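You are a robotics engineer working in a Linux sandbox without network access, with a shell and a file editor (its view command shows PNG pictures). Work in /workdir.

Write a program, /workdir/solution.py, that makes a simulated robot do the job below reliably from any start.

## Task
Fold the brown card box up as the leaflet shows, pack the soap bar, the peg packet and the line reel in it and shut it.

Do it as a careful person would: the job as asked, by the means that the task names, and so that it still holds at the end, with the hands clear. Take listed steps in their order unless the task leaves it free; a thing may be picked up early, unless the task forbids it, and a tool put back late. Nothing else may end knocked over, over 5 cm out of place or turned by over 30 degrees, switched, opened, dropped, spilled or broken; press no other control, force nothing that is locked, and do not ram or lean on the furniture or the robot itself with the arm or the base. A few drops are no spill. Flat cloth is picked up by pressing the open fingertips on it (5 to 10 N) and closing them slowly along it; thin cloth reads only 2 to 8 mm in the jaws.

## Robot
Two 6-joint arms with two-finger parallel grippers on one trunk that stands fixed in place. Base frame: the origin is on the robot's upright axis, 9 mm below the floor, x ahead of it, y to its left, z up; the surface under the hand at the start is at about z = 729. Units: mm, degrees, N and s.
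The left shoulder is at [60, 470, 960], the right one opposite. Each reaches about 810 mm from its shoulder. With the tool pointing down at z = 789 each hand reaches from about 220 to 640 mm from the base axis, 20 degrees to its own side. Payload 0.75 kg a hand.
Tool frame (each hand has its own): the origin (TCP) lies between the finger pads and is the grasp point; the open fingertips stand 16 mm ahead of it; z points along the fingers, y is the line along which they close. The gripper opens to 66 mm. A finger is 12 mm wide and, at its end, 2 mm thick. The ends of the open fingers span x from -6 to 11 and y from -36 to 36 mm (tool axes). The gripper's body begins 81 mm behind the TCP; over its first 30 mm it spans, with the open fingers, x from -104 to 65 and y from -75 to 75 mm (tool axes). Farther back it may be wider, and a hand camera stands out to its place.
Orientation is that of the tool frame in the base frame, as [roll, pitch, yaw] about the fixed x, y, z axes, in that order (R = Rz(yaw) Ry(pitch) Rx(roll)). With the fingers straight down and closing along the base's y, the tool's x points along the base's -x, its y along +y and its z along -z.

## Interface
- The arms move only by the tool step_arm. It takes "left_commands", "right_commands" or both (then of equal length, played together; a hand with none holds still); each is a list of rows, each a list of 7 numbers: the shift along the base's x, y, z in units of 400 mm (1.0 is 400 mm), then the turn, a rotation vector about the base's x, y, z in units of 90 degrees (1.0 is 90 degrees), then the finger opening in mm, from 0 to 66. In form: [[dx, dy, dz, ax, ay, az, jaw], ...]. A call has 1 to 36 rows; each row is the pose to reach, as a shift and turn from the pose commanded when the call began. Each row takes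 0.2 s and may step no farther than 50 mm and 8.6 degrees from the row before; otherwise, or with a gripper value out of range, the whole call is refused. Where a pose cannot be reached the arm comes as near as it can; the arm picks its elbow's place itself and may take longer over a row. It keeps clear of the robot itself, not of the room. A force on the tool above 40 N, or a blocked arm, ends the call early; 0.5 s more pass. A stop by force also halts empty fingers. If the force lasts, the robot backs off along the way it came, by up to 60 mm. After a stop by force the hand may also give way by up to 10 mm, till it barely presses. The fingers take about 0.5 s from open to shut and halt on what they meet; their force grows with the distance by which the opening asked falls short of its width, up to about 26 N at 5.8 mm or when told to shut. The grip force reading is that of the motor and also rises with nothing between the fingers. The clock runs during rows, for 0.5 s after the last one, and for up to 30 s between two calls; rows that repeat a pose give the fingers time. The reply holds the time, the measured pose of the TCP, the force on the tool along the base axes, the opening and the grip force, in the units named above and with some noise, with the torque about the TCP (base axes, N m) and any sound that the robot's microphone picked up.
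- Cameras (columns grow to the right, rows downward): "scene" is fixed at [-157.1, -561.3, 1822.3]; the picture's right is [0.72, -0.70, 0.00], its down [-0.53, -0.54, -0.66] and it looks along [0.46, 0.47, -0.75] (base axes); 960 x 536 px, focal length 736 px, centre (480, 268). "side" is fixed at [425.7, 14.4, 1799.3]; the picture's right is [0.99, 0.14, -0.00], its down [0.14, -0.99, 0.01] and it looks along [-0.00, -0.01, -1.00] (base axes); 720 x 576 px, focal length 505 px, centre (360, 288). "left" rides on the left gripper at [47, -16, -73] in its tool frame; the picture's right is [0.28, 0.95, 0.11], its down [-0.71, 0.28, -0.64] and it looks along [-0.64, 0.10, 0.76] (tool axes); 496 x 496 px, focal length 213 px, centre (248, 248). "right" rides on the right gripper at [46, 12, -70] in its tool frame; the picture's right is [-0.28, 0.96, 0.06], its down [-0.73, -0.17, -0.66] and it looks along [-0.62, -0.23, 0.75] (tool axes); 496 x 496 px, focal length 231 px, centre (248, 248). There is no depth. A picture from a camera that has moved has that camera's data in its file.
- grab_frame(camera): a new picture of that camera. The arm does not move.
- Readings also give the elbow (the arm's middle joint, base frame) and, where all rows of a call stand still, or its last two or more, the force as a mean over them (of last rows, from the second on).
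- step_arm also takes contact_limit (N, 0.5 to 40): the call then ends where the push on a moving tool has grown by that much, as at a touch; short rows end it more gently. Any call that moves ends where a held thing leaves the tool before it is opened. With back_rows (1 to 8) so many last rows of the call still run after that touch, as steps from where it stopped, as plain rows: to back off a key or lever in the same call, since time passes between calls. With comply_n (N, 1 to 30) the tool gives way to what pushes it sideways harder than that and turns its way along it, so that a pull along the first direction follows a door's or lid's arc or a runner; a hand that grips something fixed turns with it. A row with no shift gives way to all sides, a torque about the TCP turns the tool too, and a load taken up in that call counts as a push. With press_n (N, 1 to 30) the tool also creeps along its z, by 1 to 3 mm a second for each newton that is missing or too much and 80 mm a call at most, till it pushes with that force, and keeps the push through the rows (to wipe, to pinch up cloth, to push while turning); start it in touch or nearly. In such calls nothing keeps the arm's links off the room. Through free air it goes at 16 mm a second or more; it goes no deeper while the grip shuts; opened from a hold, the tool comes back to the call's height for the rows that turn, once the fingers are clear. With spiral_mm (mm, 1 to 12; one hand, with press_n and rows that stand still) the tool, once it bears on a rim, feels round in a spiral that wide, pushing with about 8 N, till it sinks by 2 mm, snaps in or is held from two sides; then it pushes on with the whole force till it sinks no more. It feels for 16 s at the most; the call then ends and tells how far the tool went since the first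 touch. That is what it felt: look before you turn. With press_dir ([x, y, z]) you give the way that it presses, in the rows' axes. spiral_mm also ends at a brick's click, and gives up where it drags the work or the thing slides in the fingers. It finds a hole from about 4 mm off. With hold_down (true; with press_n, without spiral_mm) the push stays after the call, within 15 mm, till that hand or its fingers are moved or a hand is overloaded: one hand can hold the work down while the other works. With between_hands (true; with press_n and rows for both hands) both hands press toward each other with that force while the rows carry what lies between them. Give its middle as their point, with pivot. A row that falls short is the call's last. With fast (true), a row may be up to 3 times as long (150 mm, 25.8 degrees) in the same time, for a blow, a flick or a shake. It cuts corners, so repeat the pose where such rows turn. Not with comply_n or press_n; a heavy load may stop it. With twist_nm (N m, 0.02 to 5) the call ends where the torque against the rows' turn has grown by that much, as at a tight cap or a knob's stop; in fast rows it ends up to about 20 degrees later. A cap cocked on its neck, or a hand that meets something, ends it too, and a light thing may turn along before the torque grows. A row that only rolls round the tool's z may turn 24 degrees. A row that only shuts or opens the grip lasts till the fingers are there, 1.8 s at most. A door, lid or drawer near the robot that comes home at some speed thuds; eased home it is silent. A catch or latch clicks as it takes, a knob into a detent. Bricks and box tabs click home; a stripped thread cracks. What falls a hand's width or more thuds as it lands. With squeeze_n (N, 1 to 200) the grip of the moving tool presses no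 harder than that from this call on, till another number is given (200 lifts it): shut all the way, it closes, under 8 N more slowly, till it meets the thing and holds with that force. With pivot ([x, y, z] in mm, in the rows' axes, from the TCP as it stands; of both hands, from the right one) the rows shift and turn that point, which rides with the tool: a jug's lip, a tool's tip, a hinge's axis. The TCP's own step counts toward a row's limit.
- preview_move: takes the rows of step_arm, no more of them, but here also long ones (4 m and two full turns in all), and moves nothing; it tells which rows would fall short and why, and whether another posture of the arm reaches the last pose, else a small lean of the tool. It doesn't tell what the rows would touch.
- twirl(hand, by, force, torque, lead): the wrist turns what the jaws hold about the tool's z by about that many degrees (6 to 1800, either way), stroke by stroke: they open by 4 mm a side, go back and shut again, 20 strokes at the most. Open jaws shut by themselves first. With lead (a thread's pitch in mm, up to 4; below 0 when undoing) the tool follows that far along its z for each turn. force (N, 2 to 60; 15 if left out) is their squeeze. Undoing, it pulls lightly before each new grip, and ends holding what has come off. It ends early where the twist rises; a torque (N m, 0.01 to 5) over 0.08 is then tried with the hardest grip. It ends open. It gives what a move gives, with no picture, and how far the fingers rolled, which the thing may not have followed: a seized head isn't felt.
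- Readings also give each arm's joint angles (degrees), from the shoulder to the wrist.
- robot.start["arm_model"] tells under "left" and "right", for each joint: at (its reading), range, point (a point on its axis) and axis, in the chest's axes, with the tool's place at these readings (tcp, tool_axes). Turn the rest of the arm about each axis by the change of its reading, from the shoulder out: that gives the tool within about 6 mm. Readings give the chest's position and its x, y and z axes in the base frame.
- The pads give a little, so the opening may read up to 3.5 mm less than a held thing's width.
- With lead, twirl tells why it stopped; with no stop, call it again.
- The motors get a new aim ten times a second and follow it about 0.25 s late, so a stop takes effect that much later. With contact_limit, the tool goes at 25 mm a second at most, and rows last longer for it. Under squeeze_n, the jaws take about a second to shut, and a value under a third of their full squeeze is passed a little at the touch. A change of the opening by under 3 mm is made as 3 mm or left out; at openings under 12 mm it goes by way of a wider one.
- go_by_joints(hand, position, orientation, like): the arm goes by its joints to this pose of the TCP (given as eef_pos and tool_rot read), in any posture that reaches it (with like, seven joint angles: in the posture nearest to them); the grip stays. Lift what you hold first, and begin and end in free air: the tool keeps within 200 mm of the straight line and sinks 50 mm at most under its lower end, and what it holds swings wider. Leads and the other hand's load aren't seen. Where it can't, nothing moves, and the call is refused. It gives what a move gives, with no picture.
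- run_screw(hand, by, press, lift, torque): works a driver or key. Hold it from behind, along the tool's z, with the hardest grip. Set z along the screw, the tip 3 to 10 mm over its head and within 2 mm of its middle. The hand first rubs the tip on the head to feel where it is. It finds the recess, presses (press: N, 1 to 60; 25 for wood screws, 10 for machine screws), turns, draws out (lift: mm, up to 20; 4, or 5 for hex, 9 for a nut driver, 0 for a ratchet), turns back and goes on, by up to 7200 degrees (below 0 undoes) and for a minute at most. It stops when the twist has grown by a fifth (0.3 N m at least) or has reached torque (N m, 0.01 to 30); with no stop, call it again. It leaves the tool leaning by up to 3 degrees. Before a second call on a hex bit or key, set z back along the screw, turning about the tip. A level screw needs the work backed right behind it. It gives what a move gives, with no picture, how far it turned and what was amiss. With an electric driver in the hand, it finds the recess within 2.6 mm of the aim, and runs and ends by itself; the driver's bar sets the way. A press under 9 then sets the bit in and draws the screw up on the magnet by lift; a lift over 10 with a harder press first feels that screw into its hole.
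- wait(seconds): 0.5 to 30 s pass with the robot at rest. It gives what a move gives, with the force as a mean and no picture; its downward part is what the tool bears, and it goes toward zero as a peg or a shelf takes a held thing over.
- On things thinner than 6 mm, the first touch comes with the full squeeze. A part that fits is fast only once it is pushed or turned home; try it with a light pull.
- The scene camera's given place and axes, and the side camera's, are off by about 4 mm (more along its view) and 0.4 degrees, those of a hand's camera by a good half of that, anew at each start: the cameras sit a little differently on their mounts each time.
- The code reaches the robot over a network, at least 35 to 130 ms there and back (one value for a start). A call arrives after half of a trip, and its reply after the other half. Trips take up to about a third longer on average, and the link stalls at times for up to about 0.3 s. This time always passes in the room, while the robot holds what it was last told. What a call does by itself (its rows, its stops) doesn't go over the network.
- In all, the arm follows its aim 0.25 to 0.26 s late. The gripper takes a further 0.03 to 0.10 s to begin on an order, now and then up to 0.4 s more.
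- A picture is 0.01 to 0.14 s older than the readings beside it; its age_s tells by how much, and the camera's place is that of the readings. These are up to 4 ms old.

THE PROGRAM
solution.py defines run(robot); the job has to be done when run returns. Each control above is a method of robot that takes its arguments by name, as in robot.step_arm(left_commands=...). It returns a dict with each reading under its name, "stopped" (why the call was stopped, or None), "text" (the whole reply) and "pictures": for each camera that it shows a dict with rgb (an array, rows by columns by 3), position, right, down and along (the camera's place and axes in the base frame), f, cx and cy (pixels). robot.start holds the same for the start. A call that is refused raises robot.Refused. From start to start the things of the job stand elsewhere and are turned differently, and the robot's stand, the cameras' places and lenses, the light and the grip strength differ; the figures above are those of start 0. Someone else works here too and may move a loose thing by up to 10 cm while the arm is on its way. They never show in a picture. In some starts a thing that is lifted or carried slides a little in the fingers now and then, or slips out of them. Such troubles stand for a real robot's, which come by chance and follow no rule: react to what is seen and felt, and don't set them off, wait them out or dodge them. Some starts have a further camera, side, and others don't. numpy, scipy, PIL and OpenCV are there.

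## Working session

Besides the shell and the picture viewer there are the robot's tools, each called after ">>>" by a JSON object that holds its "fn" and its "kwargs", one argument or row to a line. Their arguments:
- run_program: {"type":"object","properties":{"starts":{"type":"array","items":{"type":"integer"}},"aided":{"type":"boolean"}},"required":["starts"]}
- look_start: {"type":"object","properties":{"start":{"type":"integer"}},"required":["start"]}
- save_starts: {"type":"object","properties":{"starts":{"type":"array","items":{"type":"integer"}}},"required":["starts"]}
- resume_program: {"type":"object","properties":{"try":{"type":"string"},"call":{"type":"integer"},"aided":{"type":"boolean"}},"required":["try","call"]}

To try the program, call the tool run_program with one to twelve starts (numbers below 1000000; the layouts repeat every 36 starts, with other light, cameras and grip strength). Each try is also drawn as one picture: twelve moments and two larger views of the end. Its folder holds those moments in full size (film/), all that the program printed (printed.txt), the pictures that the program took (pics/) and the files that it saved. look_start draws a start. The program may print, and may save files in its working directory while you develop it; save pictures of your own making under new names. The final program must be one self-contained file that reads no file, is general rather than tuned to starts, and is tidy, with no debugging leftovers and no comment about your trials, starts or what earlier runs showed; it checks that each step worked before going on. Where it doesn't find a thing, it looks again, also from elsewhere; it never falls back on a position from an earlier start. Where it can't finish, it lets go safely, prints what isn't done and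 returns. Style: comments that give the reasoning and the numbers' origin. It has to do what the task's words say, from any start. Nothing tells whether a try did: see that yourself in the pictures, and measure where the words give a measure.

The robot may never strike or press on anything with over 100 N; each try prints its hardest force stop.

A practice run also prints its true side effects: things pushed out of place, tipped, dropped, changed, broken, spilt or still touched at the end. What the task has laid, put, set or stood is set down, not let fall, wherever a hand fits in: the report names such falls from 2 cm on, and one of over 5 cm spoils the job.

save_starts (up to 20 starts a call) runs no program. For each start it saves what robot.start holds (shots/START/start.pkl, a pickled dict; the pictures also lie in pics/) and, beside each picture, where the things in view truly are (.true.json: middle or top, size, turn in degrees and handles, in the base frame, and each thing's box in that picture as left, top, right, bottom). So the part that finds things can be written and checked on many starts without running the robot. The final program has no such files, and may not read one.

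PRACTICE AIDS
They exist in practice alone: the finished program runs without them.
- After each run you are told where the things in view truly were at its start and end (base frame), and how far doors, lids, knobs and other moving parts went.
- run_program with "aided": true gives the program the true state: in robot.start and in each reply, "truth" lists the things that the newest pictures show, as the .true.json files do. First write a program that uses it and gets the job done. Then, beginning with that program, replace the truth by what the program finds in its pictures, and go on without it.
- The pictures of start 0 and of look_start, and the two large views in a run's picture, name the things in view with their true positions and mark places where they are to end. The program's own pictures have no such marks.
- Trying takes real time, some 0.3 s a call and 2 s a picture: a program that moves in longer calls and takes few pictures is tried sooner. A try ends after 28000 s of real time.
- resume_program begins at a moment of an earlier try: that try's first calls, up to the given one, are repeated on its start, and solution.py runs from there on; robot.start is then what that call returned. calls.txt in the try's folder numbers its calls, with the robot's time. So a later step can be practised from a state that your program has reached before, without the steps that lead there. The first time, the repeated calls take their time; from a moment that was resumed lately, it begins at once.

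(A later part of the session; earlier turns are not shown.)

```bash
cd /workdir; cat src/a_base.py; cat src/b_arm.py
```

```text
import re

import cv2
import numpy as np
from scipy import ndimage
from scipy.spatial.transform import Rotation

HANDS = ("left", "right")
X, Y, Z = np.eye(3)


class Failed(Exception):
    """A step could not be done; the text says which."""


# ---------------------------------------------------------------- poses

def unit(v):
    v = np.asarray(v, float)
    return v / np.linalg.norm(v, axis=-1, keepdims=True)


def rot(v):
    """Rotation matrix of a rotation vector (radians)."""
    a = float(np.sqrt(v[0] ** 2 + v[1] ** 2 + v[2] ** 2))
    if a < 1e-12:
        return np.eye(3)
    x, y, z = v[0] / a, v[1] / a, v[2] / a
    k = np.array([[0, -z, y], [z, 0, -x], [-y, x, 0]])
    return np.eye(3) + np.sin(a) * k + (1 - np.cos(a)) * k @ k


def turn(axis, degrees):
    return rot(np.asarray(axis, float) * np.radians(degrees))


def rotvec(r):
    v = 0.5 * np.array([r[2, 1] - r[1, 2], r[0, 2] - r[2, 0], r[1, 0] - r[0, 1]])
    sin, cos = np.sqrt(v @ v), (r[0, 0] + r[1, 1] + r[2, 2] - 1) / 2
    if cos < -0.99:
        return Rotation.from_matrix(r[:3, :3]).as_rotvec()
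    return v * (np.arctan2(sin, cos) / sin if sin > 1e-12 else 1)


def pose(p=(0, 0, 0), r=None):
    t = np.eye(4)
    t[:3, 3] = p
    if r is not None:
        t[:3, :3] = r
    return t


def inverse(t):
    return pose(-t[:3, :3].T @ t[:3, 3], t[:3, :3].T)


def apply(t, points):
    return np.asarray(points, float) @ t[:3, :3].T + t[:3, 3]


def about(point, axis, degrees):
    """The motion that turns things about a line."""
    r = turn(axis, degrees)
    return pose(point - r @ point, r)


def gap(a, b):
    """Shift and rotation vector that lead from pose a to pose b."""
    return b[:3, 3] - a[:3, 3], rotvec(b[:3, :3] @ a[:3, :3].T)


def blend(a, b, f):
    shift, spin = gap(a, b)
    return pose(a[:3, 3] + f * shift, rot(f * spin) @ a[:3, :3])


def heading(v):
    return np.degrees(np.arctan2(v[1], v[0]))


def wrap(degrees, period=360):
    return (degrees + period / 2) % period - period / 2


# ---------------------------------------------------------------- arms

TIP = np.array([3.5, 0, 16])
JOINTS = [0, 1, 3, 4, 5, 6]     # the third of the seven readings is a dummy
BAND = np.array([0.15, 0.65, 0.33, 0.15, 0.17, 0.2])
STICK = np.array([0.08, 0.25, 0.2, 0.3, 0.3, 0.3])
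SAG = np.array([0.16, 0.16, 0.1, 0.47, 0.56, 1.16])


class Arm:
    def __init__(self, start, hand):
        self.hand = hand
        model = start["arm_model"][hand]
        chest = pose(start["chest position"], np.array(start["chest axes"]).T)
        self.at = np.array(model["at"])[JOINTS]
        self.limits = np.array(model["range"])[JOINTS].T + [[3], [-3]]
        self.points = apply(chest, np.array(model["point"])[JOINTS])
        self.axes = unit(np.array(model["axis"])[JOINTS] @ chest[:3, :3].T)
        u, _, v = np.linalg.svd(np.array(model["tool_axes"]).T)
        self.tool = chest @ pose(model["tcp"], u @ v)
        self.shoulder = self.points[1]
        self.error = np.zeros(N_ERROR)
        self.jaw = 66.0
        self.push = np.zeros(3)
        self.read(start)
        self.lead = 0.18 * SAG * self.loads(self.q)
        self.command = self.order(self.q, self.lead)
        self.aim = self.q.copy()

    def chain(self, q):
        t, axes, points = np.eye(4), [], []
        for axis, point, angle in zip(self.axes, self.points, q - self.at):
            t = t @ about(point, axis, angle)
            axes.append(t[:3, :3] @ axis)
            points.append(t[:3, :3] @ point + t[:3, 3])
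        return t @ self.tool, np.array(axes), np.array(points)

    def solve(self, goal, q):
        q = np.array(q, float)
        for _ in range(40):
            t, axes, points = self.chain(q)
            shift, spin = gap(t, goal)
            miss = np.r_[shift, 200 * spin]
            if miss @ miss < 1e-3:
                break
            jac = np.c_[np.cross(axes, t[:3, 3] - points), 200 * axes].T
            step = np.degrees(np.linalg.solve(jac.T @ jac + 25 * np.eye(6), jac.T @ miss))
            q = np.clip(q + step * min(1, 20 / abs(step).max()), *self.limits)
        return q, np.sqrt(miss @ miss)

    def read(self, reply):
        h = self.hand
        self.reading = pose(reply[h + "_eef_pos"], Rotation.from_euler("xyz", reply[h + "_tool_rot"], degrees=True).as_matrix())
        self.q = np.array(reply[h + "_joint angles"])[JOINTS]
        t, axes, points = self.chain(self.q)
        shift, spin = gap(t, self.reading)
        jac = np.c_[np.cross(axes, t[:3, 3] - points), 60 * axes].T
        self.q += np.degrees(np.linalg.solve(jac.T @ jac + 3600 * np.eye(6), jac.T @ np.r_[shift, 60 * spin]))
        self.opening = reply[h + "_finger_gap"]
        self.force = np.array(reply.get(h + "_mean force", reply[h + "_force"]))

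    def loads(self, q):
        """Gravity's moment about each joint, in N m, for rough link weights."""
        t, axes, points = self.chain(q)
        out = np.zeros(6)
        for place, newtons, joints in ((points[2], 8, 2), (points[4], 5, 3), (apply(t, [-10, 0, -110]), 8, 6)):
            arm = place - points[:joints]
            out[:joints] += newtons * (arm[:, 0] * axes[:joints, 1] - arm[:, 1] * axes[:joints, 0]) / 1000
        return out

    def slack(self, q, error=None):
        error = self.error if error is None else error
        return error[:6] + error[6:12] * self.loads(q)

    def true(self, q=None):
        q = self.q if q is None else q
        return self.chain(q + self.slack(q))[0]

    def joints_for(self, goal, q):
        real, miss = self.solve(goal, q + self.slack(q))
        return real - self.slack(real - self.slack(real)), miss

    def posture(self, goal):
        """Joint angles for a pose, with the wrist bent downward."""
        waist = self.axes[0, 2] * heading(goal[:3, 3] - 180 * goal[:3, 2] - self.shoulder)
        q = np.array([waist, 30, 90, 0, 55, 0.0])
        q[5] = np.clip(np.degrees(gap(self.chain(q)[0], goal)[1] @ self.chain(q)[1][5]), -165, 165)
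        return self.joints_for(goal, q)

    def strain(self, goals, floor):
        """How awkward a run of poses is: near the joints' limits, a straight wrist or the deck."""
        q, _ = self.posture(goals[0][0])
        worst = 0
        for goal, _ in goals:
            q, miss = self.joints_for(goal, q)
            hull = apply(goal, HULL)
            room = min(np.maximum(hull[:, 0] - DECK_X, hull[:, 2] - DECK_Z).min(), hull[:, 2].min() - floor - 10)
            margin = np.minimum(q - self.limits[0], self.limits[1] - q).min()
            worst = max(worst, 100 * (miss > 1) + max(0, 12 - margin) + max(0, 30 - abs(q[4])) + 5 * max(0, 5 - room))
        return worst

    def order(self, q, lead):
        t, axes, points = self.chain(q)
        pushing = np.cross(axes, apply(t, TIP) - points) @ self.push / 1000
        lead = np.where(lead * pushing < -0.2, 0, lead)
        return self.chain(q + lead + SAG * (1.45 * pushing - self.loads(q)))[0]

    def band(self, q):
        band = BAND.copy()
        band[1] += 0.07 * abs(self.loads(q)[1])
        return band


N_ERROR = 12


class Hands:
    def __init__(self, robot):
        self.robot = robot
        self.arms = {h: Arm(robot.start, h) for h in HANDS}
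        self.left, self.right = self.arms["left"], self.arms["right"]
        self.reply, self.heard = robot.start, ""

    def route(self, arm, goals, pace):
        """Joint angles and jaw openings, row by row, through a list of (pose, opening)."""
        q, jaw, rows = arm.aim, arm.jaw, []
        here = arm.true(q)
        for goal in goals:
            goal, opening = goal if isinstance(goal, tuple) else (goal, jaw)
            shift, spin = gap(here, goal)
            n = int(max(1, np.ceil(np.linalg.norm(shift) / pace - 0.05), np.ceil(np.degrees(np.linalg.norm(spin)) / min(7, 1.5 + pace / 3))))
            for i in range(1, n + 1):
                q, miss = arm.joints_for(blend(here, goal, i / n), q)
                if miss > 3 and i == n:
                    raise Failed(f"the {arm.hand} arm does not reach {goal[:3, 3].round()} {q.round()}")
                rows.append((q, jaw + (opening - jaw) * i / n))
            here, jaw = goal, opening
        return rows

    def move(self, pace=30, free=HANDS, rest=1, options=None, **goals):
        routes = {h: self.route(self.arms[h], g if isinstance(g, list) else [g], pace) for h, g in goals.items()}
        return self.play(routes, free, rest, options)

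    def travel(self, hand, goal, height):
        """Rise to a height, swing over by the joints and come down on the goal."""
        arm = self.arms[hand]
        here, (there, jaw) = arm.true(arm.aim), goal
        over = [pose(max(0, height - t[2, 3]) * Z) @ t for t in (here, there)]
        rows = self.route(arm, over[:1], 35)
        end, miss = arm.posture(there)
        if miss > 3:
            raise Failed(f"the {hand} arm does not reach {there[:3, 3].round()}")
        down = [end]
        steps = int((over[1][2, 3] - there[2, 3]) / 30) + 1
        for i in range(steps):
            down.append(arm.joints_for(blend(there, over[1], (i + 1) / steps), down[-1])[0])
        first, last = rows[-1][0], down.pop()
        n = int(max(abs(last - first).max() / 7.5, np.linalg.norm(gap(*over)[0]) / 40)) + 1
        rows += [(first + (last - first) * (i + 1) / n, jaw) for i in range(n)] + [(q, jaw) for q in down[::-1]]
        return self.play({hand: rows})

    def play(self, routes, free=HANDS, rest=1, options=None):
        n = max(len(r) for r in routes.values())
        state = {h: (self.arms[h].aim, self.arms[h].lead, self.arms[h].jaw) for h in routes}
        plan = {h: [] for h in routes}
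        for i in range(n):
            new, pause = {}, False
            for h, route in routes.items():
                arm = self.arms[h]
                q0, lead0, _ = state[h]
                q, jaw = route[min(i, len(route) - 1)]
                band = arm.band(q)
                lead = np.clip(lead0 + 20 * (q - q0), -band, band)
                pause |= abs(lead - lead0)[1] > 1.0 and not arm.push.any()
                new[h] = (q, lead, jaw)
            for h in routes:
                q, lead, jaw = new[h]
                if pause:
                    plan[h].append((self.arms[h].order(state[h][0], lead), state[h][2]))
                plan[h].append((self.arms[h].order(q, lead), jaw))
            state = new
        self.heard = ""
        steps = [dict(zip(plan, step)) for step in zip(*plan.values())]
        steps += steps[-1:] * rest
        while steps:
            steps = steps[self.send(steps, options or {}):]
            if self.reply["stopped"] and "left the tool" not in self.reply["stopped"]:
                break
        for h, arm in self.arms.items():
            arm.read(self.reply)
            if h in routes:
                arm.aim, arm.lead = state[h][:2]
                if self.reply["stopped"]:
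                    arm.aim, arm.lead = arm.q.copy(), np.zeros(6)
                elif h in free:
                    band = arm.band(arm.q) + STICK
                    arm.lead = np.clip(arm.aim + arm.lead - arm.q, -band, band)
                    arm.aim = arm.q.copy()
                arm.command = arm.order(arm.aim, arm.lead)
        return self.reply["stopped"]


    def send(self, steps, options):
        """Play as many of the steps as one call holds; tell how many are done."""
        last = {h: self.arms[h].command for h in steps[0]}
        rows = []
        for i, step in enumerate(steps):
            gaps = [gap(last[h], t) for h, (t, _) in step.items()]
            parts = int(max(max(np.linalg.norm(s) / 49, np.degrees(np.linalg.norm(w)) / 8.4) for s, w in gaps)) + 1
            if rows and (len(rows) + parts > 36 or any(np.linalg.norm(gap(self.arms[h].command, t)[1]) > 2.8 for h, (t, _) in step.items())):
                break
            rows += [(i, {h: (blend(last[h], t, (k + 1) / parts), jaw) for h, (t, jaw) in step.items()}) for k in range(parts)]
            last = {h: t for h, (t, _) in step.items()}
        call = dict(options)
        for h in last:
            arm = self.arms[h]
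            call[h + "_commands"] = [[*map(float, np.concatenate(gap(arm.command, row[h][0])) / np.repeat([400, np.pi / 2], 3)), float(row[h][1])] for _, row in rows]
            arm.command, arm.jaw = rows[-1][1][h]
        self.reply = self.robot.step_arm(**call)
        self.heard += " ".join(l for l in self.reply["text"].splitlines() if "click" in l or "sound" in l or "thud" in l)
        if "short" in self.reply["text"] or self.reply["stopped"]:
            print("MOVE", self.reply["t"], self.reply["stopped"], [l for l in self.reply["text"].splitlines() if "short" in l])
        if not self.reply["stopped"]:
            return rows[-1][0] + 1
        number = re.search(r"row (\d+)", self.reply["stopped"])
        done, row = rows[min(len(rows), int(number[1])) - 1 if number else -1]
        for h in last:
            arm = self.arms[h]
            arm.read(self.reply)
            arm.command, arm.jaw = arm.reading, row[h][1]
        return done + 1
```

```bash
cd /workdir; cat src/e_fold.py; cat src/f_job.py; cat dev.py
```

```text
# ---------------------------------------------------------------- hand poses at a crease

DECK_X, DECK_Z = 178, 842
BLOCKS = np.array([[[-15, 15], [-75, 75], [-100, -75]], [[-115, -35], [-30, 30], [-145, -93]], [[30, 67], [-25, 25], [-97, -73]], [[-35, 35], [-35, 35], [-170, -100]]], float)
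HULL = np.array([[x, y, z] for xs, ys, zs in BLOCKS for x in xs for y in ys for z in zs])


def polar(r, degrees, off=0.0):
    """A point r along a flap that stands at this angle and off to its outer side: (outward, up) from the crease."""
    a = np.radians(degrees)
    return np.array([r * np.cos(a) + off * np.sin(a), r * np.sin(a) - off * np.cos(a)])


class Plane:
    """Hand poses in an upright plane."""

    def __init__(self, origin, out, flip=1, tilt=0.0, up=Z):
        self.frame = pose(origin, np.array([np.cross(out, up), out, up]).T)
        self.rest = turn(Y, tilt) @ np.diag([-flip, flip, -1.0])
        self.flip = flip
        self.corner = 3.7 - 4.7 * np.clip(self.rest[2, 0] * 20, -1, 1)

    def hand(self, point, lean, opening, tip=0, jaw=None):
        """The outer (1) or inner (-1) fingertip, or their middle, at a point; the hand leans inward."""
        r = turn(X, lean) @ self.rest
        t = self.frame @ pose([0, *point] - r @ [self.corner, tip * self.flip * opening / 2, 16], r)
        return t, float(np.clip(opening if jaw is None else jaw, 0, 66))

    def pinned(self, inset, lean, opening, jaw=None, up=0):
        """The inner fingertip on the card; as the hand leans, the tip rolls onto its 2 mm thick back."""
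        return self.hand([-inset, 1 + up + 2.5 * np.sin(np.radians(max(0, lean)))], lean, opening, -1, jaw)


def Crease(box, angles, name, along=0.0, tilt=0.0, flip=1):
    """The plane across a crease."""
    parent, point, axis, _ = CUT[name]
    t = box @ frames(angles)[parent]
    return Plane(apply(t, np.array([*point, 0]) + along * abs(axis)), t[:3, :3] @ np.cross(Z, axis), flip, tilt, t[:3, 2])


def lifted(goal, by):
    return pose(by * Z) @ goal[0], goal[1]


# ---------------------------------------------------------------- the job

TILTS = (0, -10, 10, -18, 18, -25, 25)
WORK = np.array([405.0, 330.0])


class Folder:
    def __init__(self, robot):
        self.robot = robot
        self.hands = Hands(robot)
        self.arm = self.hands.left
        self.box, self.angles = None, {}

    def angle(self, name):
        return self.angles.get(name, 0)

    def raised(self, name):
        return self.angle(name) + (0.88 * self.angle("inner") if name == "top" else 0)

    def move(self, goals, pace=10, touching=False, rest=1, **options):
        options.setdefault('squeeze_n', 200)
        return self.hands.move(pace, () if touching else HANDS, rest, options, **{self.arm.hand: goals})

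    def rim(self):
        t = panel_poses(self.box, self.angles)[EDGE_PANEL]
        return np.einsum("nij,nj->ni", t[:, :3, :3], EDGE_PLACE) + t[:, :3, 3]

    def travel(self, goal):
        shift, spin = gap(self.arm.true(), goal[0])
        near = np.linalg.norm(shift[:2]) < 25 and np.linalg.norm(spin) < 0.6
        return self.hands.travel(self.arm.hand, goal, 0 if near else self.rim()[:, 2].max() + 45)

    def strain(self, goals):
        rim = self.rim()
        p = np.concatenate([apply(inverse(goal), rim) for goal, _ in goals])[:, None]
        room = np.maximum(BLOCKS[..., 0] - p, p - BLOCKS[..., 1]).max(2).min()
        return self.arm.strain(goals, self.box[2, 3]) + 3 * max(0, 5 - room)

    def tips(self, c):
        """Inner and outer fingertip in the plane across a crease: (outward, up)."""
        return apply(inverse(c.frame) @ self.arm.true(), [[c.corner, s * c.flip * self.arm.opening / 2, 16] for s in (-1, 1)])[:, 1:]

    def crease(self, name, path, along=0.0, tilts=TILTS):
        """The way to hold the hand at a crease that makes path(crease) easiest for the arm."""
        best = None
        for tilt in tilts:
            for flip in (1, -1):
                c = Crease(self.box, self.angles, name, along, tilt, flip)
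                goals = path(c)
                cost = self.strain(goals) + abs(tilt) / 5 + abs(self.arm.posture(goals[0][0])[0] - self.arm.q).max() / 200
                if best is None or cost < best[0]:
                    best = cost, c, tilt, flip
        if best[0] < 12 or tilts is TILTS:
            self.note("crease", name, round(best[0], 1), best[2:])
        best[1].cost = best[0]
        return best[1]

    def drag(self, target):
        """Slide the blank under a fingertip."""
        for _ in range(6):
            shift = np.r_[target - self.box[:2, 3], 0]
            if np.linalg.norm(shift) < 12:
                return
            at = apply(self.box, [0, 0, 17])
            down = (pose(at, turn(Z, heading(at - self.arm.shoulder)) @ np.diag([-1.0, 1, -1])), 0)
            self.travel(lifted(down, 8))
            self.move(down, 4, True)
            self.arm.push = -6 * Z
            self.move([down, (pose(shift) @ down[0], 0)], 15, True)
            self.feel()
            self.arm.push = 0 * Z
            self.move((pose(shift + 30 * Z) @ down[0], 0), 15)
            self.look("dragged")

    def settle(self, goal, within=0.8):
        """Repeat a move in free air until the friction's leftover is small."""
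        for _ in range(3):
            if np.linalg.norm(apply(self.arm.true(), TIP) - apply(goal[0], TIP)) < within:
                break
            self.move(goal)

    def pin(self, down, force=16):
        self.travel(lifted(down, 5))
        self.settle(lifted(down, 4))
        self.move(down, 4, True, 0)
        self.arm.push = -force * Z
        self.move([down, down], 4, True, 0)

    def unpin(self, c, inset, lean, opening=66):
        self.arm.push = 0 * Z
        self.move([c.hand([-inset, 6], lean, self.arm.opening, -1, self.arm.jaw)] + [c.hand([-inset, 6], lean, opening, -1)] * 2
                  + [c.hand([-inset, 25], lean / 2, opening, -1)], 15, squeeze_n=8)

    def peel(self, name, width, along=0.0, hold=5):
        """Lift a flap by its edge."""
        begin = max(0, self.raised(name))
        edge = polar(width, begin, CARD / 2)
        inset = min(2.5 if name == "inner" else 15, 62.5 - edge[0])
        flat = begin < 3
        for top in (48, 42, 36, 28, 20):
            c = self.crease(name, lambda c: [c.hand([-inset, 1], lean, inset + edge[0] - 8, -1) for lean in np.linspace(0, top, 7)], along, (0,) if flat else TILTS)
            if c.cost < 12:
                break
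        opening = min(66, inset + edge[0] + 4 + begin / 4)
        self.pin(c.hand([-inset, 1], -1.5, opening, -1))
        lean = -2
        span = inset + edge[0] - 1.5
        if flat:
            card = self.tips(c)[0, 1]
            self.move([c.hand([-inset, 1], -1.5, span, -1)] * 2 + [c.hand([-inset, 3], -5, span, -1)], 20, True, 0)
            lean = np.degrees((self.tips(c)[1, 1] - card) / span)
            self.note(round(lean, 1))
        else:
            self.move([c.hand([-inset, 1], lean, span + 1, -1)], 20, True, 0)
        self.move([c.hand([-inset, 1], lean, span, -1, self.arm.jaw)] + [c.hand([-inset, 1], lean, span, -1, span - 9)] * 2, 20, True, 0, squeeze_n=8)
        self.feel(c)
        left = self.arm.opening + 1 - edge[0]
        high = max(0, edge[1] + 1)
        goals = []
        for f in np.linspace(0, 1, int(top / 6) + 2)[1:] ** 1.2:
            line = polar(width, begin + f * (top + 2) * (1 + left / width), CARD / 2) + [left, -1.4]
            span = np.sqrt(line @ line - high ** 2)
            lean = heading(line) - heading([span, high])
            goals.append(c.pinned(inset, lean, span - 1)[0])
        self.move([(g, span - 9) for g in goals], 20, True, 0, squeeze_n=9)
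        self.robot.wait(seconds=hold)
        self.feel(c, name)
        self.unpin(c, inset, lean)
        self.look("free")

    def lift(self, name, width, along=0.0):
        for _ in range(7):
            if self.raised(name) > 38:
                return
            self.peel(name, width, along)
        raise Failed("not raised")

    def fold(self, name, width, most, enough, along=0.0, hold=8):
        self.lift(name, width, along)
        for _ in range(4):
            if self.raised(name) > enough:
                return
            self.lay(name, width, most, along, hold)

    def lay(self, name, width, most, along=0.0, hold=0):
        """Pin behind a half raised flap; shut and roll the jaws so that the outer finger lays it over."""
        begin = self.raised(name)
        edge = polar(width, begin, CARD / 2)
        inset = min(60 - max(edge[0], 2), 50)

        def course(top):
            end = min(most, 90 + top + np.degrees(np.arcsin(min(1, (inset * np.cos(np.radians(top)) - 2) / (width + 2)))))
            for angle in np.linspace(begin, end, 16):
                lean = top * np.clip((angle - 65) / (end - 75), 0, 1)
                line = polar(1, lean)
                if angle - lean < 90:
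                    yield angle, lean, (polar(width, angle, CARD / 2) + [inset, -CARD / 2]) @ line
                else:
                    normal = polar(0, angle, 1)
                    yield angle, lean, (CARD / 2 - normal @ [-inset, CARD / 2]) / (normal @ line)

        top = min(45, 80 - inset)
        while True:
            c = self.crease(name, lambda c: [c.pinned(inset, lean, o) for _, lean, o in list(course(top))[::3]], along)
            if c.cost < 12 or top < 20:
                break
            top -= 6
        steps = list(course(top))
        self.note(np.round([inset, *steps[-1]]))
        self.pin(c.hand([-inset, 1], 0, min(66, steps[0][2] + 10), -1), 15)
        self.move([c.pinned(inset, lean, o) for _, lean, o in steps], 20, True, 1, squeeze_n=18)
        if hold:
            self.robot.wait(seconds=hold)
        self.feel(c, name)
        back = [step for step in steps[::-2] if step[0] > 0.5 * steps[-1][0]]
        self.move([c.pinned(inset, lean, o) for _, lean, o in back] + [c.pinned(inset, back[-1][1], 66)], 20, True, 0)
        self.arm.push = 0 * Z
        self.move([c.hand([-inset, 8], back[-1][1], 66, -1), c.hand([-min(inset, 28), 25], 0, 66, -1)], 15)
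        self.look("laid")

    def press(self, name, width, most, along=0.0, lean=40):
        """Bend a standing flap far over with the back of the shut fingers; their push also holds the blank."""
        begin = self.raised(name)
        at = lambda c, angle, up=0: c.hand(polar(width + up, angle, CARD) + polar(20, lean - 67), lean, 0)
        c = self.crease(name, lambda c: [at(c, angle) for angle in (begin, 120, most)], along)
        self.travel(at(c, begin - 3, 10))
        self.move(at(c, begin - 1), 4, True)
        self.arm.push = -4 * Z
        self.move([at(c, angle) for angle in np.linspace(begin, most, 9)], 8, True)
        for force in (6, 8, 9, 10, 11, 12, 12, 13, 13, 14, 14):
            if self.arm.true()[2, 3] < at(c, most)[0][2, 3] + 1:
                break
            self.arm.push = -force * Z
            self.move([at(c, most)] * 2, 5, True)
        self.note(force)
        self.arm.push = -4 * Z
        self.move([at(c, most)] * 34, 5, True)
        self.feel(c, name)
        self.arm.push = 0 * Z
        self.move([at(c, angle, 3) for angle in np.linspace(most, 0.6 * most + 5, 5)] + [at(c, 0.6 * most + 5, 35)])
        self.look("pressed")

    def ear(self, s, e, top=146, tip=5):
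        name = ("ear", s, e)
        stands = self.angles["side", s]
        corner = apply(self.box, [s * HALF_U, e * EAR_V, 0])

        def held(way, side, angle, jaw=0, out=0, load=0):
            flip, tilt = way
            r = turn(Z, s * e * tilt) @ np.array([np.cross(flip * Z, -s * X), flip * Z, -s * X]).T
            tipped = about(corner, self.box[:3, 0], e * tip * np.interp(load, [0, 12, 130], [0, 0.6, 1]))
            at = [s * (146 - 22 + out), e * (EAR_V + 30 - tilt / 6), 0]
            return tipped @ self.box @ frames({("side", s): side, name: angle})[name] @ pose(at - r @ TIP, r), jaw

        def above(way, angle, jaw):
            return lifted((pose(held(way, stands, angle, jaw, 22)[0][:3, 3], held(way, 86, angle, jaw)[0][:3, :3]), jaw), 16)

        now, side = self.angles.get(name, 0), 82
        cost = lambda way: self.strain([above(way, now, 40)] + [held(way, side, a) for a in np.linspace(now, top, 8)]) + abs(way[1]) / 10
        way = min([(flip, tilt) for flip in (1, -1) for tilt in (0, 15, 30)], key=cost)
        self.note(name, way, cost(way))
        self.travel(above(way, now, 40))
        self.move([held(way, stands, now, 40)], 10)
        self.move([held(way, stands, now)] * 3 + [held(way, side, a, load=a - now) for a in np.linspace(now, top, 22)], 20, True)
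        self.robot.wait(seconds=6)
        self.look("over", keep=True)
        rest = 0.6 * top + 2
        self.move([held(way, side, a, load=4 * (a - rest - 8)) for a in np.linspace(top, rest, 10)] + [held(way, 97, rest)] * 2 + [held(way, 97, rest, 20)] * 2 + [lifted(above(way, rest, 20), 12)], 20)
        self.look("ear")

    def hold_down(self, point):
        """Press the shut left hand on the card."""
        at = apply(self.box, [*point, 17])
        down = (pose(at, turn(Z, heading(at - self.arm.shoulder)) @ np.diag([-1.0, 1, -1])), 0)
        self.travel(lifted(down, 8))
        self.move(down, 4, True)
        self.arm.push = -8 * Z
        self.move([down, down], 4, True)
        return down

    def tuck(self):
        """Set the jaws on the front wall's top like a fork, push it upright and sink down astride it."""
        front = self.angle("front")
        down = self.hold_down((0, 110))
        self.arm = self.hands.right

        def held(c, wall, lean, radius, opening, away=0):
            return c.hand(polar(radius, wall, CARD / 2) + [away, 0], lean, opening, 1)

        def roll(c):
            keys = np.array([[front, -40, 38, 66], [89, -40, 38, 66], [89, -24, 36, 34], [89, -20, 24, 26], [89, -18, 10, 24]])
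            return [held(c, *[np.interp(i, [0, 8, 14, 18, 22], k) for k in keys.T]) for i in range(23)]

        grip = lambda c, lean, jaw=0, z=12: c.hand([-5, z], lean, 0, 0, jaw)
        c = self.crease("front", lambda c: roll(c) + [grip(c, -18)])
        self.travel(lifted(held(c, front, -40, 38, 66, 30), 35))
        self.move([held(c, front, -40, 38, 66, 6)])
        self.feel(c, "front")
        for k in range(11):
            self.move(roll(c)[1 + 2 * k:3 + 2 * k], 20, True, 0)
            self.feel(c, "front")
            if self.arm.force[2] > 30:
                raise Failed("jam")
        self.hands.left.push = 0 * Z
        self.hands.move(left=lifted(down, 150))
        self.move([grip(c, -18)] * 6, 20, True)
        self.feel(c, "front")
        self.robot.wait(seconds=10)
        self.look("tucked", keep=True)
        self.move([grip(c, -18, 66, 25)] * 3 + [c.hand([20, 90], -18, 66)])
        self.look("free")
        self.arm = self.hands.left

    def shift(self, s, target):
        """Take the blank by a side and slide it to a pose."""
        name = ("side", s)
        a = self.angles[name]
        held = lambda c, jaw=0, r=25: c.hand(polar(r, a), a - 90, 0, 0, jaw)
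        c = self.crease(name, lambda c: [held(c)])
        self.travel(held(c, 40, 60))
        self.move([held(c, 40)] + [held(c)] * 3)
        way = target @ inverse(self.box)
        c.frame = way @ c.frame
        self.move([held(c)], 12)
        a = 93
        self.move([held(c)] * 3)
        a = 90
        self.move([held(c, 30)] * 2 + [held(c, 30, 70)])
        self.look("shifted")

import pickle
np.set_printoptions(precision=1,suppress=True,linewidth=200)
def log(*a):
    with open('log.txt','a') as f: print(*a,file=f)
DOWN=np.diag([-1.,1,-1])
def draw(view,panels,place=None,s=2,col=(0,255,255),img=None):
    place=view.place if place is None else place
    im=cv2.resize(view.rgb,None,fx=s,fy=s,interpolation=cv2.INTER_CUBIC) if img is None else img
    e=Edges(view,place,panels,2)
    for p,sc in zip(e.pixel,e.score): cv2.circle(im,tuple(int(round(a)) for a in (p+.5)*s-.5),1,col if sc[1:4].max()>.3 else (255,0,0),-1)
    return im
OFFS={18:{'left':[-0.09,0.0,-0.1,0.5,0.29,2.3],'right':[0.09,0.15,-0.38,-0.18,0.47,-1.19]}}
NAMES={'front wall':'front','wall top':'top','inner wall':'inner','back wall':'back','lid':'lid','lid flap':'flap','left side':('side',-1),'right side':('side',1),'left lid wing':('wing',-1),'right lid wing':('wing',1),
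 'left front ear':('ear',-1,-1),'right front ear':('ear',1,-1),'left back ear':('ear',-1,1),'right back ear':('ear',1,1)}
def short(n): return n if isinstance(n,str) else n[0][0]+''.join('+' if k>0 else '-' for k in n[1:])
MID={'base':(0,0),'front':(0,-114.8),'top':(0,-143.6),'inner':(0,-172),'back':(0,114.7),'lid':(0,224.4)}
for s_ in (-1,1):
    MID['side',s_]=(122.1*s_,0); MID['ear',s_,-1]=(122.1*s_,-115.1); MID['ear',s_,1]=(122.1*s_,114.2)
def true_state(truth,A):
    C={}
    for t in truth:
        n=t['name'].replace('brown card box ','')
        if n in NAMES: A[NAMES[n]]=t['now']; C[NAMES[n]]=t['centre']
        if n=='brown card box': C['base']=t['centre']
    F=frames(A); ks=[k for k in C if k in MID and (CUT[k][0] in C or k=='base')]
    if len(ks)<3: return None,C
    p=np.array([apply(F[k],[*MID[k],0]) for k in ks]); q=np.array([C[k] for k in ks])
    r=Rotation.align_vectors(q-q.mean(0),p-p.mean(0))[0].as_matrix()
    if r[2,2]>np.cos(np.radians(.8)): r=turn(Z,heading(r[:,0]))
    return pose(q.mean(0)-r@p.mean(0),r),C
def tr(robot,label,cams=('side','scene'),A={}):
    T=[]
    for c in cams:
        r=robot.grab_frame(camera=c); T+=r['truth']
        from PIL import Image
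        tr.n=getattr(tr,'n',0)+1; Image.fromarray(r['pictures'][c]['rgb']).save(f't{tr.n:03d}_{c}_{label}.png')
    B,C=true_state(T,A)
    log(getattr(robot,'n','')-len(cams),label,None if B is None else f'{B[:3,3]} yaw {heading(B[:3,0]):.1f} tilt {np.degrees(np.arccos(min(1,B[2,2]))):.0f}',' '.join(f'{short(n)}={A[n]:.1f}'+'?'*(n not in C) for n in PANELS if n in A and abs(A[n])>.6))
    return B,dict(A)
def hand(p,toward,across,at=(3.5,0,16)):
    z=unit(toward); y=unit(np.asarray(across,float)-z*(z@across)); R=np.array([np.cross(y,z),y,z]).T
    return pose(np.asarray(p,float)-R@at,R)
class Dev(Folder):
    def note(s,*a): log('  #',*[short(k) if isinstance(k,tuple) and k in CUT else k for k in a])
    def feel(s,c=None,n=None):
        if c: return log('   ',st(s,c),ang(s,n) if n else '',s.hands.heard)
        a=s.arm; log('   ',apply(inverse(s.box)@a.true(),[[3.5,-a.opening/2,16],[3.5,a.opening/2,16]]).ravel(),a.force,a.opening,s.hands.reply['left_grasp_force'],s.hands.heard)
    def look(s,label='',keep=False):
        B,A=tr(s.robot,label,('side','left','scene') if getattr(s,'three',0) else ('side',s.arm.hand))
        if not keep: s.box,s.angles=(B if B is not None else s.box),A
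class Tap:
    """robot wrapper: saves the program's state before each call, keyed by the last motion's time, for resume_program"""
    def __init__(s,robot): s.r=robot; s.start=robot.start; s.Refused=robot.Refused; s.J=None; s.last=None; s.n=0
    def save(s):
        if s.J is None or s.last is None or type(s.r).__name__=='Fake': return
        st=({h:dict(a.__dict__) for h,a in s.J.hands.arms.items()},{k:v for k,v in s.J.__dict__.items() if k not in ('robot','hands','arm','eyes') and not callable(v)},s.n,
            {k:v for k,v in s.J.eyes.__dict__.items() if k not in ('robot','hands')} if hasattr(s.J,'eyes') else {})
        pickle.dump(st,open(key(s.last),'wb'))
    def __getattr__(s,n):
        def f(**k):
            s.n+=1; r=getattr(s.r,n)(**k)
            if 'left_eef_pos' in r: s.last=r
            return r
        return f
def key(r): return '/workdir/state/'+'_'.join(f'{a:.0f}' for a in [r['t'],*np.array(r['left_eef_pos'])/5])+'.pkl'
def dev(robot,i=18,cls=None):
    import glob
    robot=Tap(robot); J=(cls or Dev)(robot); robot.J=J
    if i in OFFS:
        for h in HANDS: J.hands.arms[h].error[:6]=OFFS[i][h]
    if robot.start['t']>1:
        me=np.array([robot.start['t'],*np.array(robot.start['left_eef_pos'])/5])
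        f=min(glob.glob('/workdir/state/*'),key=lambda f:abs(np.array(f[15:-4].split('_'),float)-me)@[.2,1,1,1])
        arms,job,robot.n,eyes=pickle.load(open(f,'rb')); log('resumed',f[15:-4],me)
        for h in HANDS: J.hands.arms[h].__dict__.update(arms[h])
        J.__dict__.update(job)
        if eyes: J.eyes.__dict__.update(eyes)
    play=J.hands.play
    def play2(*a,**k): r=play(*a,**k); robot.save(); return r
    J.hands.play=play2
    J.fake=type(robot.r).__name__=='Fake'
    return J

def run(robot):
    try: main(robot)
    except Failed as e: log('FAILED',e)
def ang(J,n):
    a={}; true_state(J.robot.grab_frame(camera='left' if n!='front' else 'scene')['truth'],a); return a.get(n) if n not in('top','front','inner') else ' '.join(f'{a[k]:.0f}' if k in a else '?' for k in['front','top','inner']+[('side',-1),('side',1),('ear',-1,-1),('ear',1,-1)]*(n=='front'))
def st(J,c):
    A=J.arm; t=apply(inverse(c.frame)@A.true(),[[c.corner,s*c.flip*A.opening/2,16] for s in (-1,1)])
    return f"in {t[0,1]:.1f},{t[0,2]:.1f} out {t[1,1]:.1f},{t[1,2]:.1f} ({heading(t[1,1:]):.1f}) F {A.force} o {A.opening} g {J.hands.reply[A.hand+'_grasp_force']}"
```

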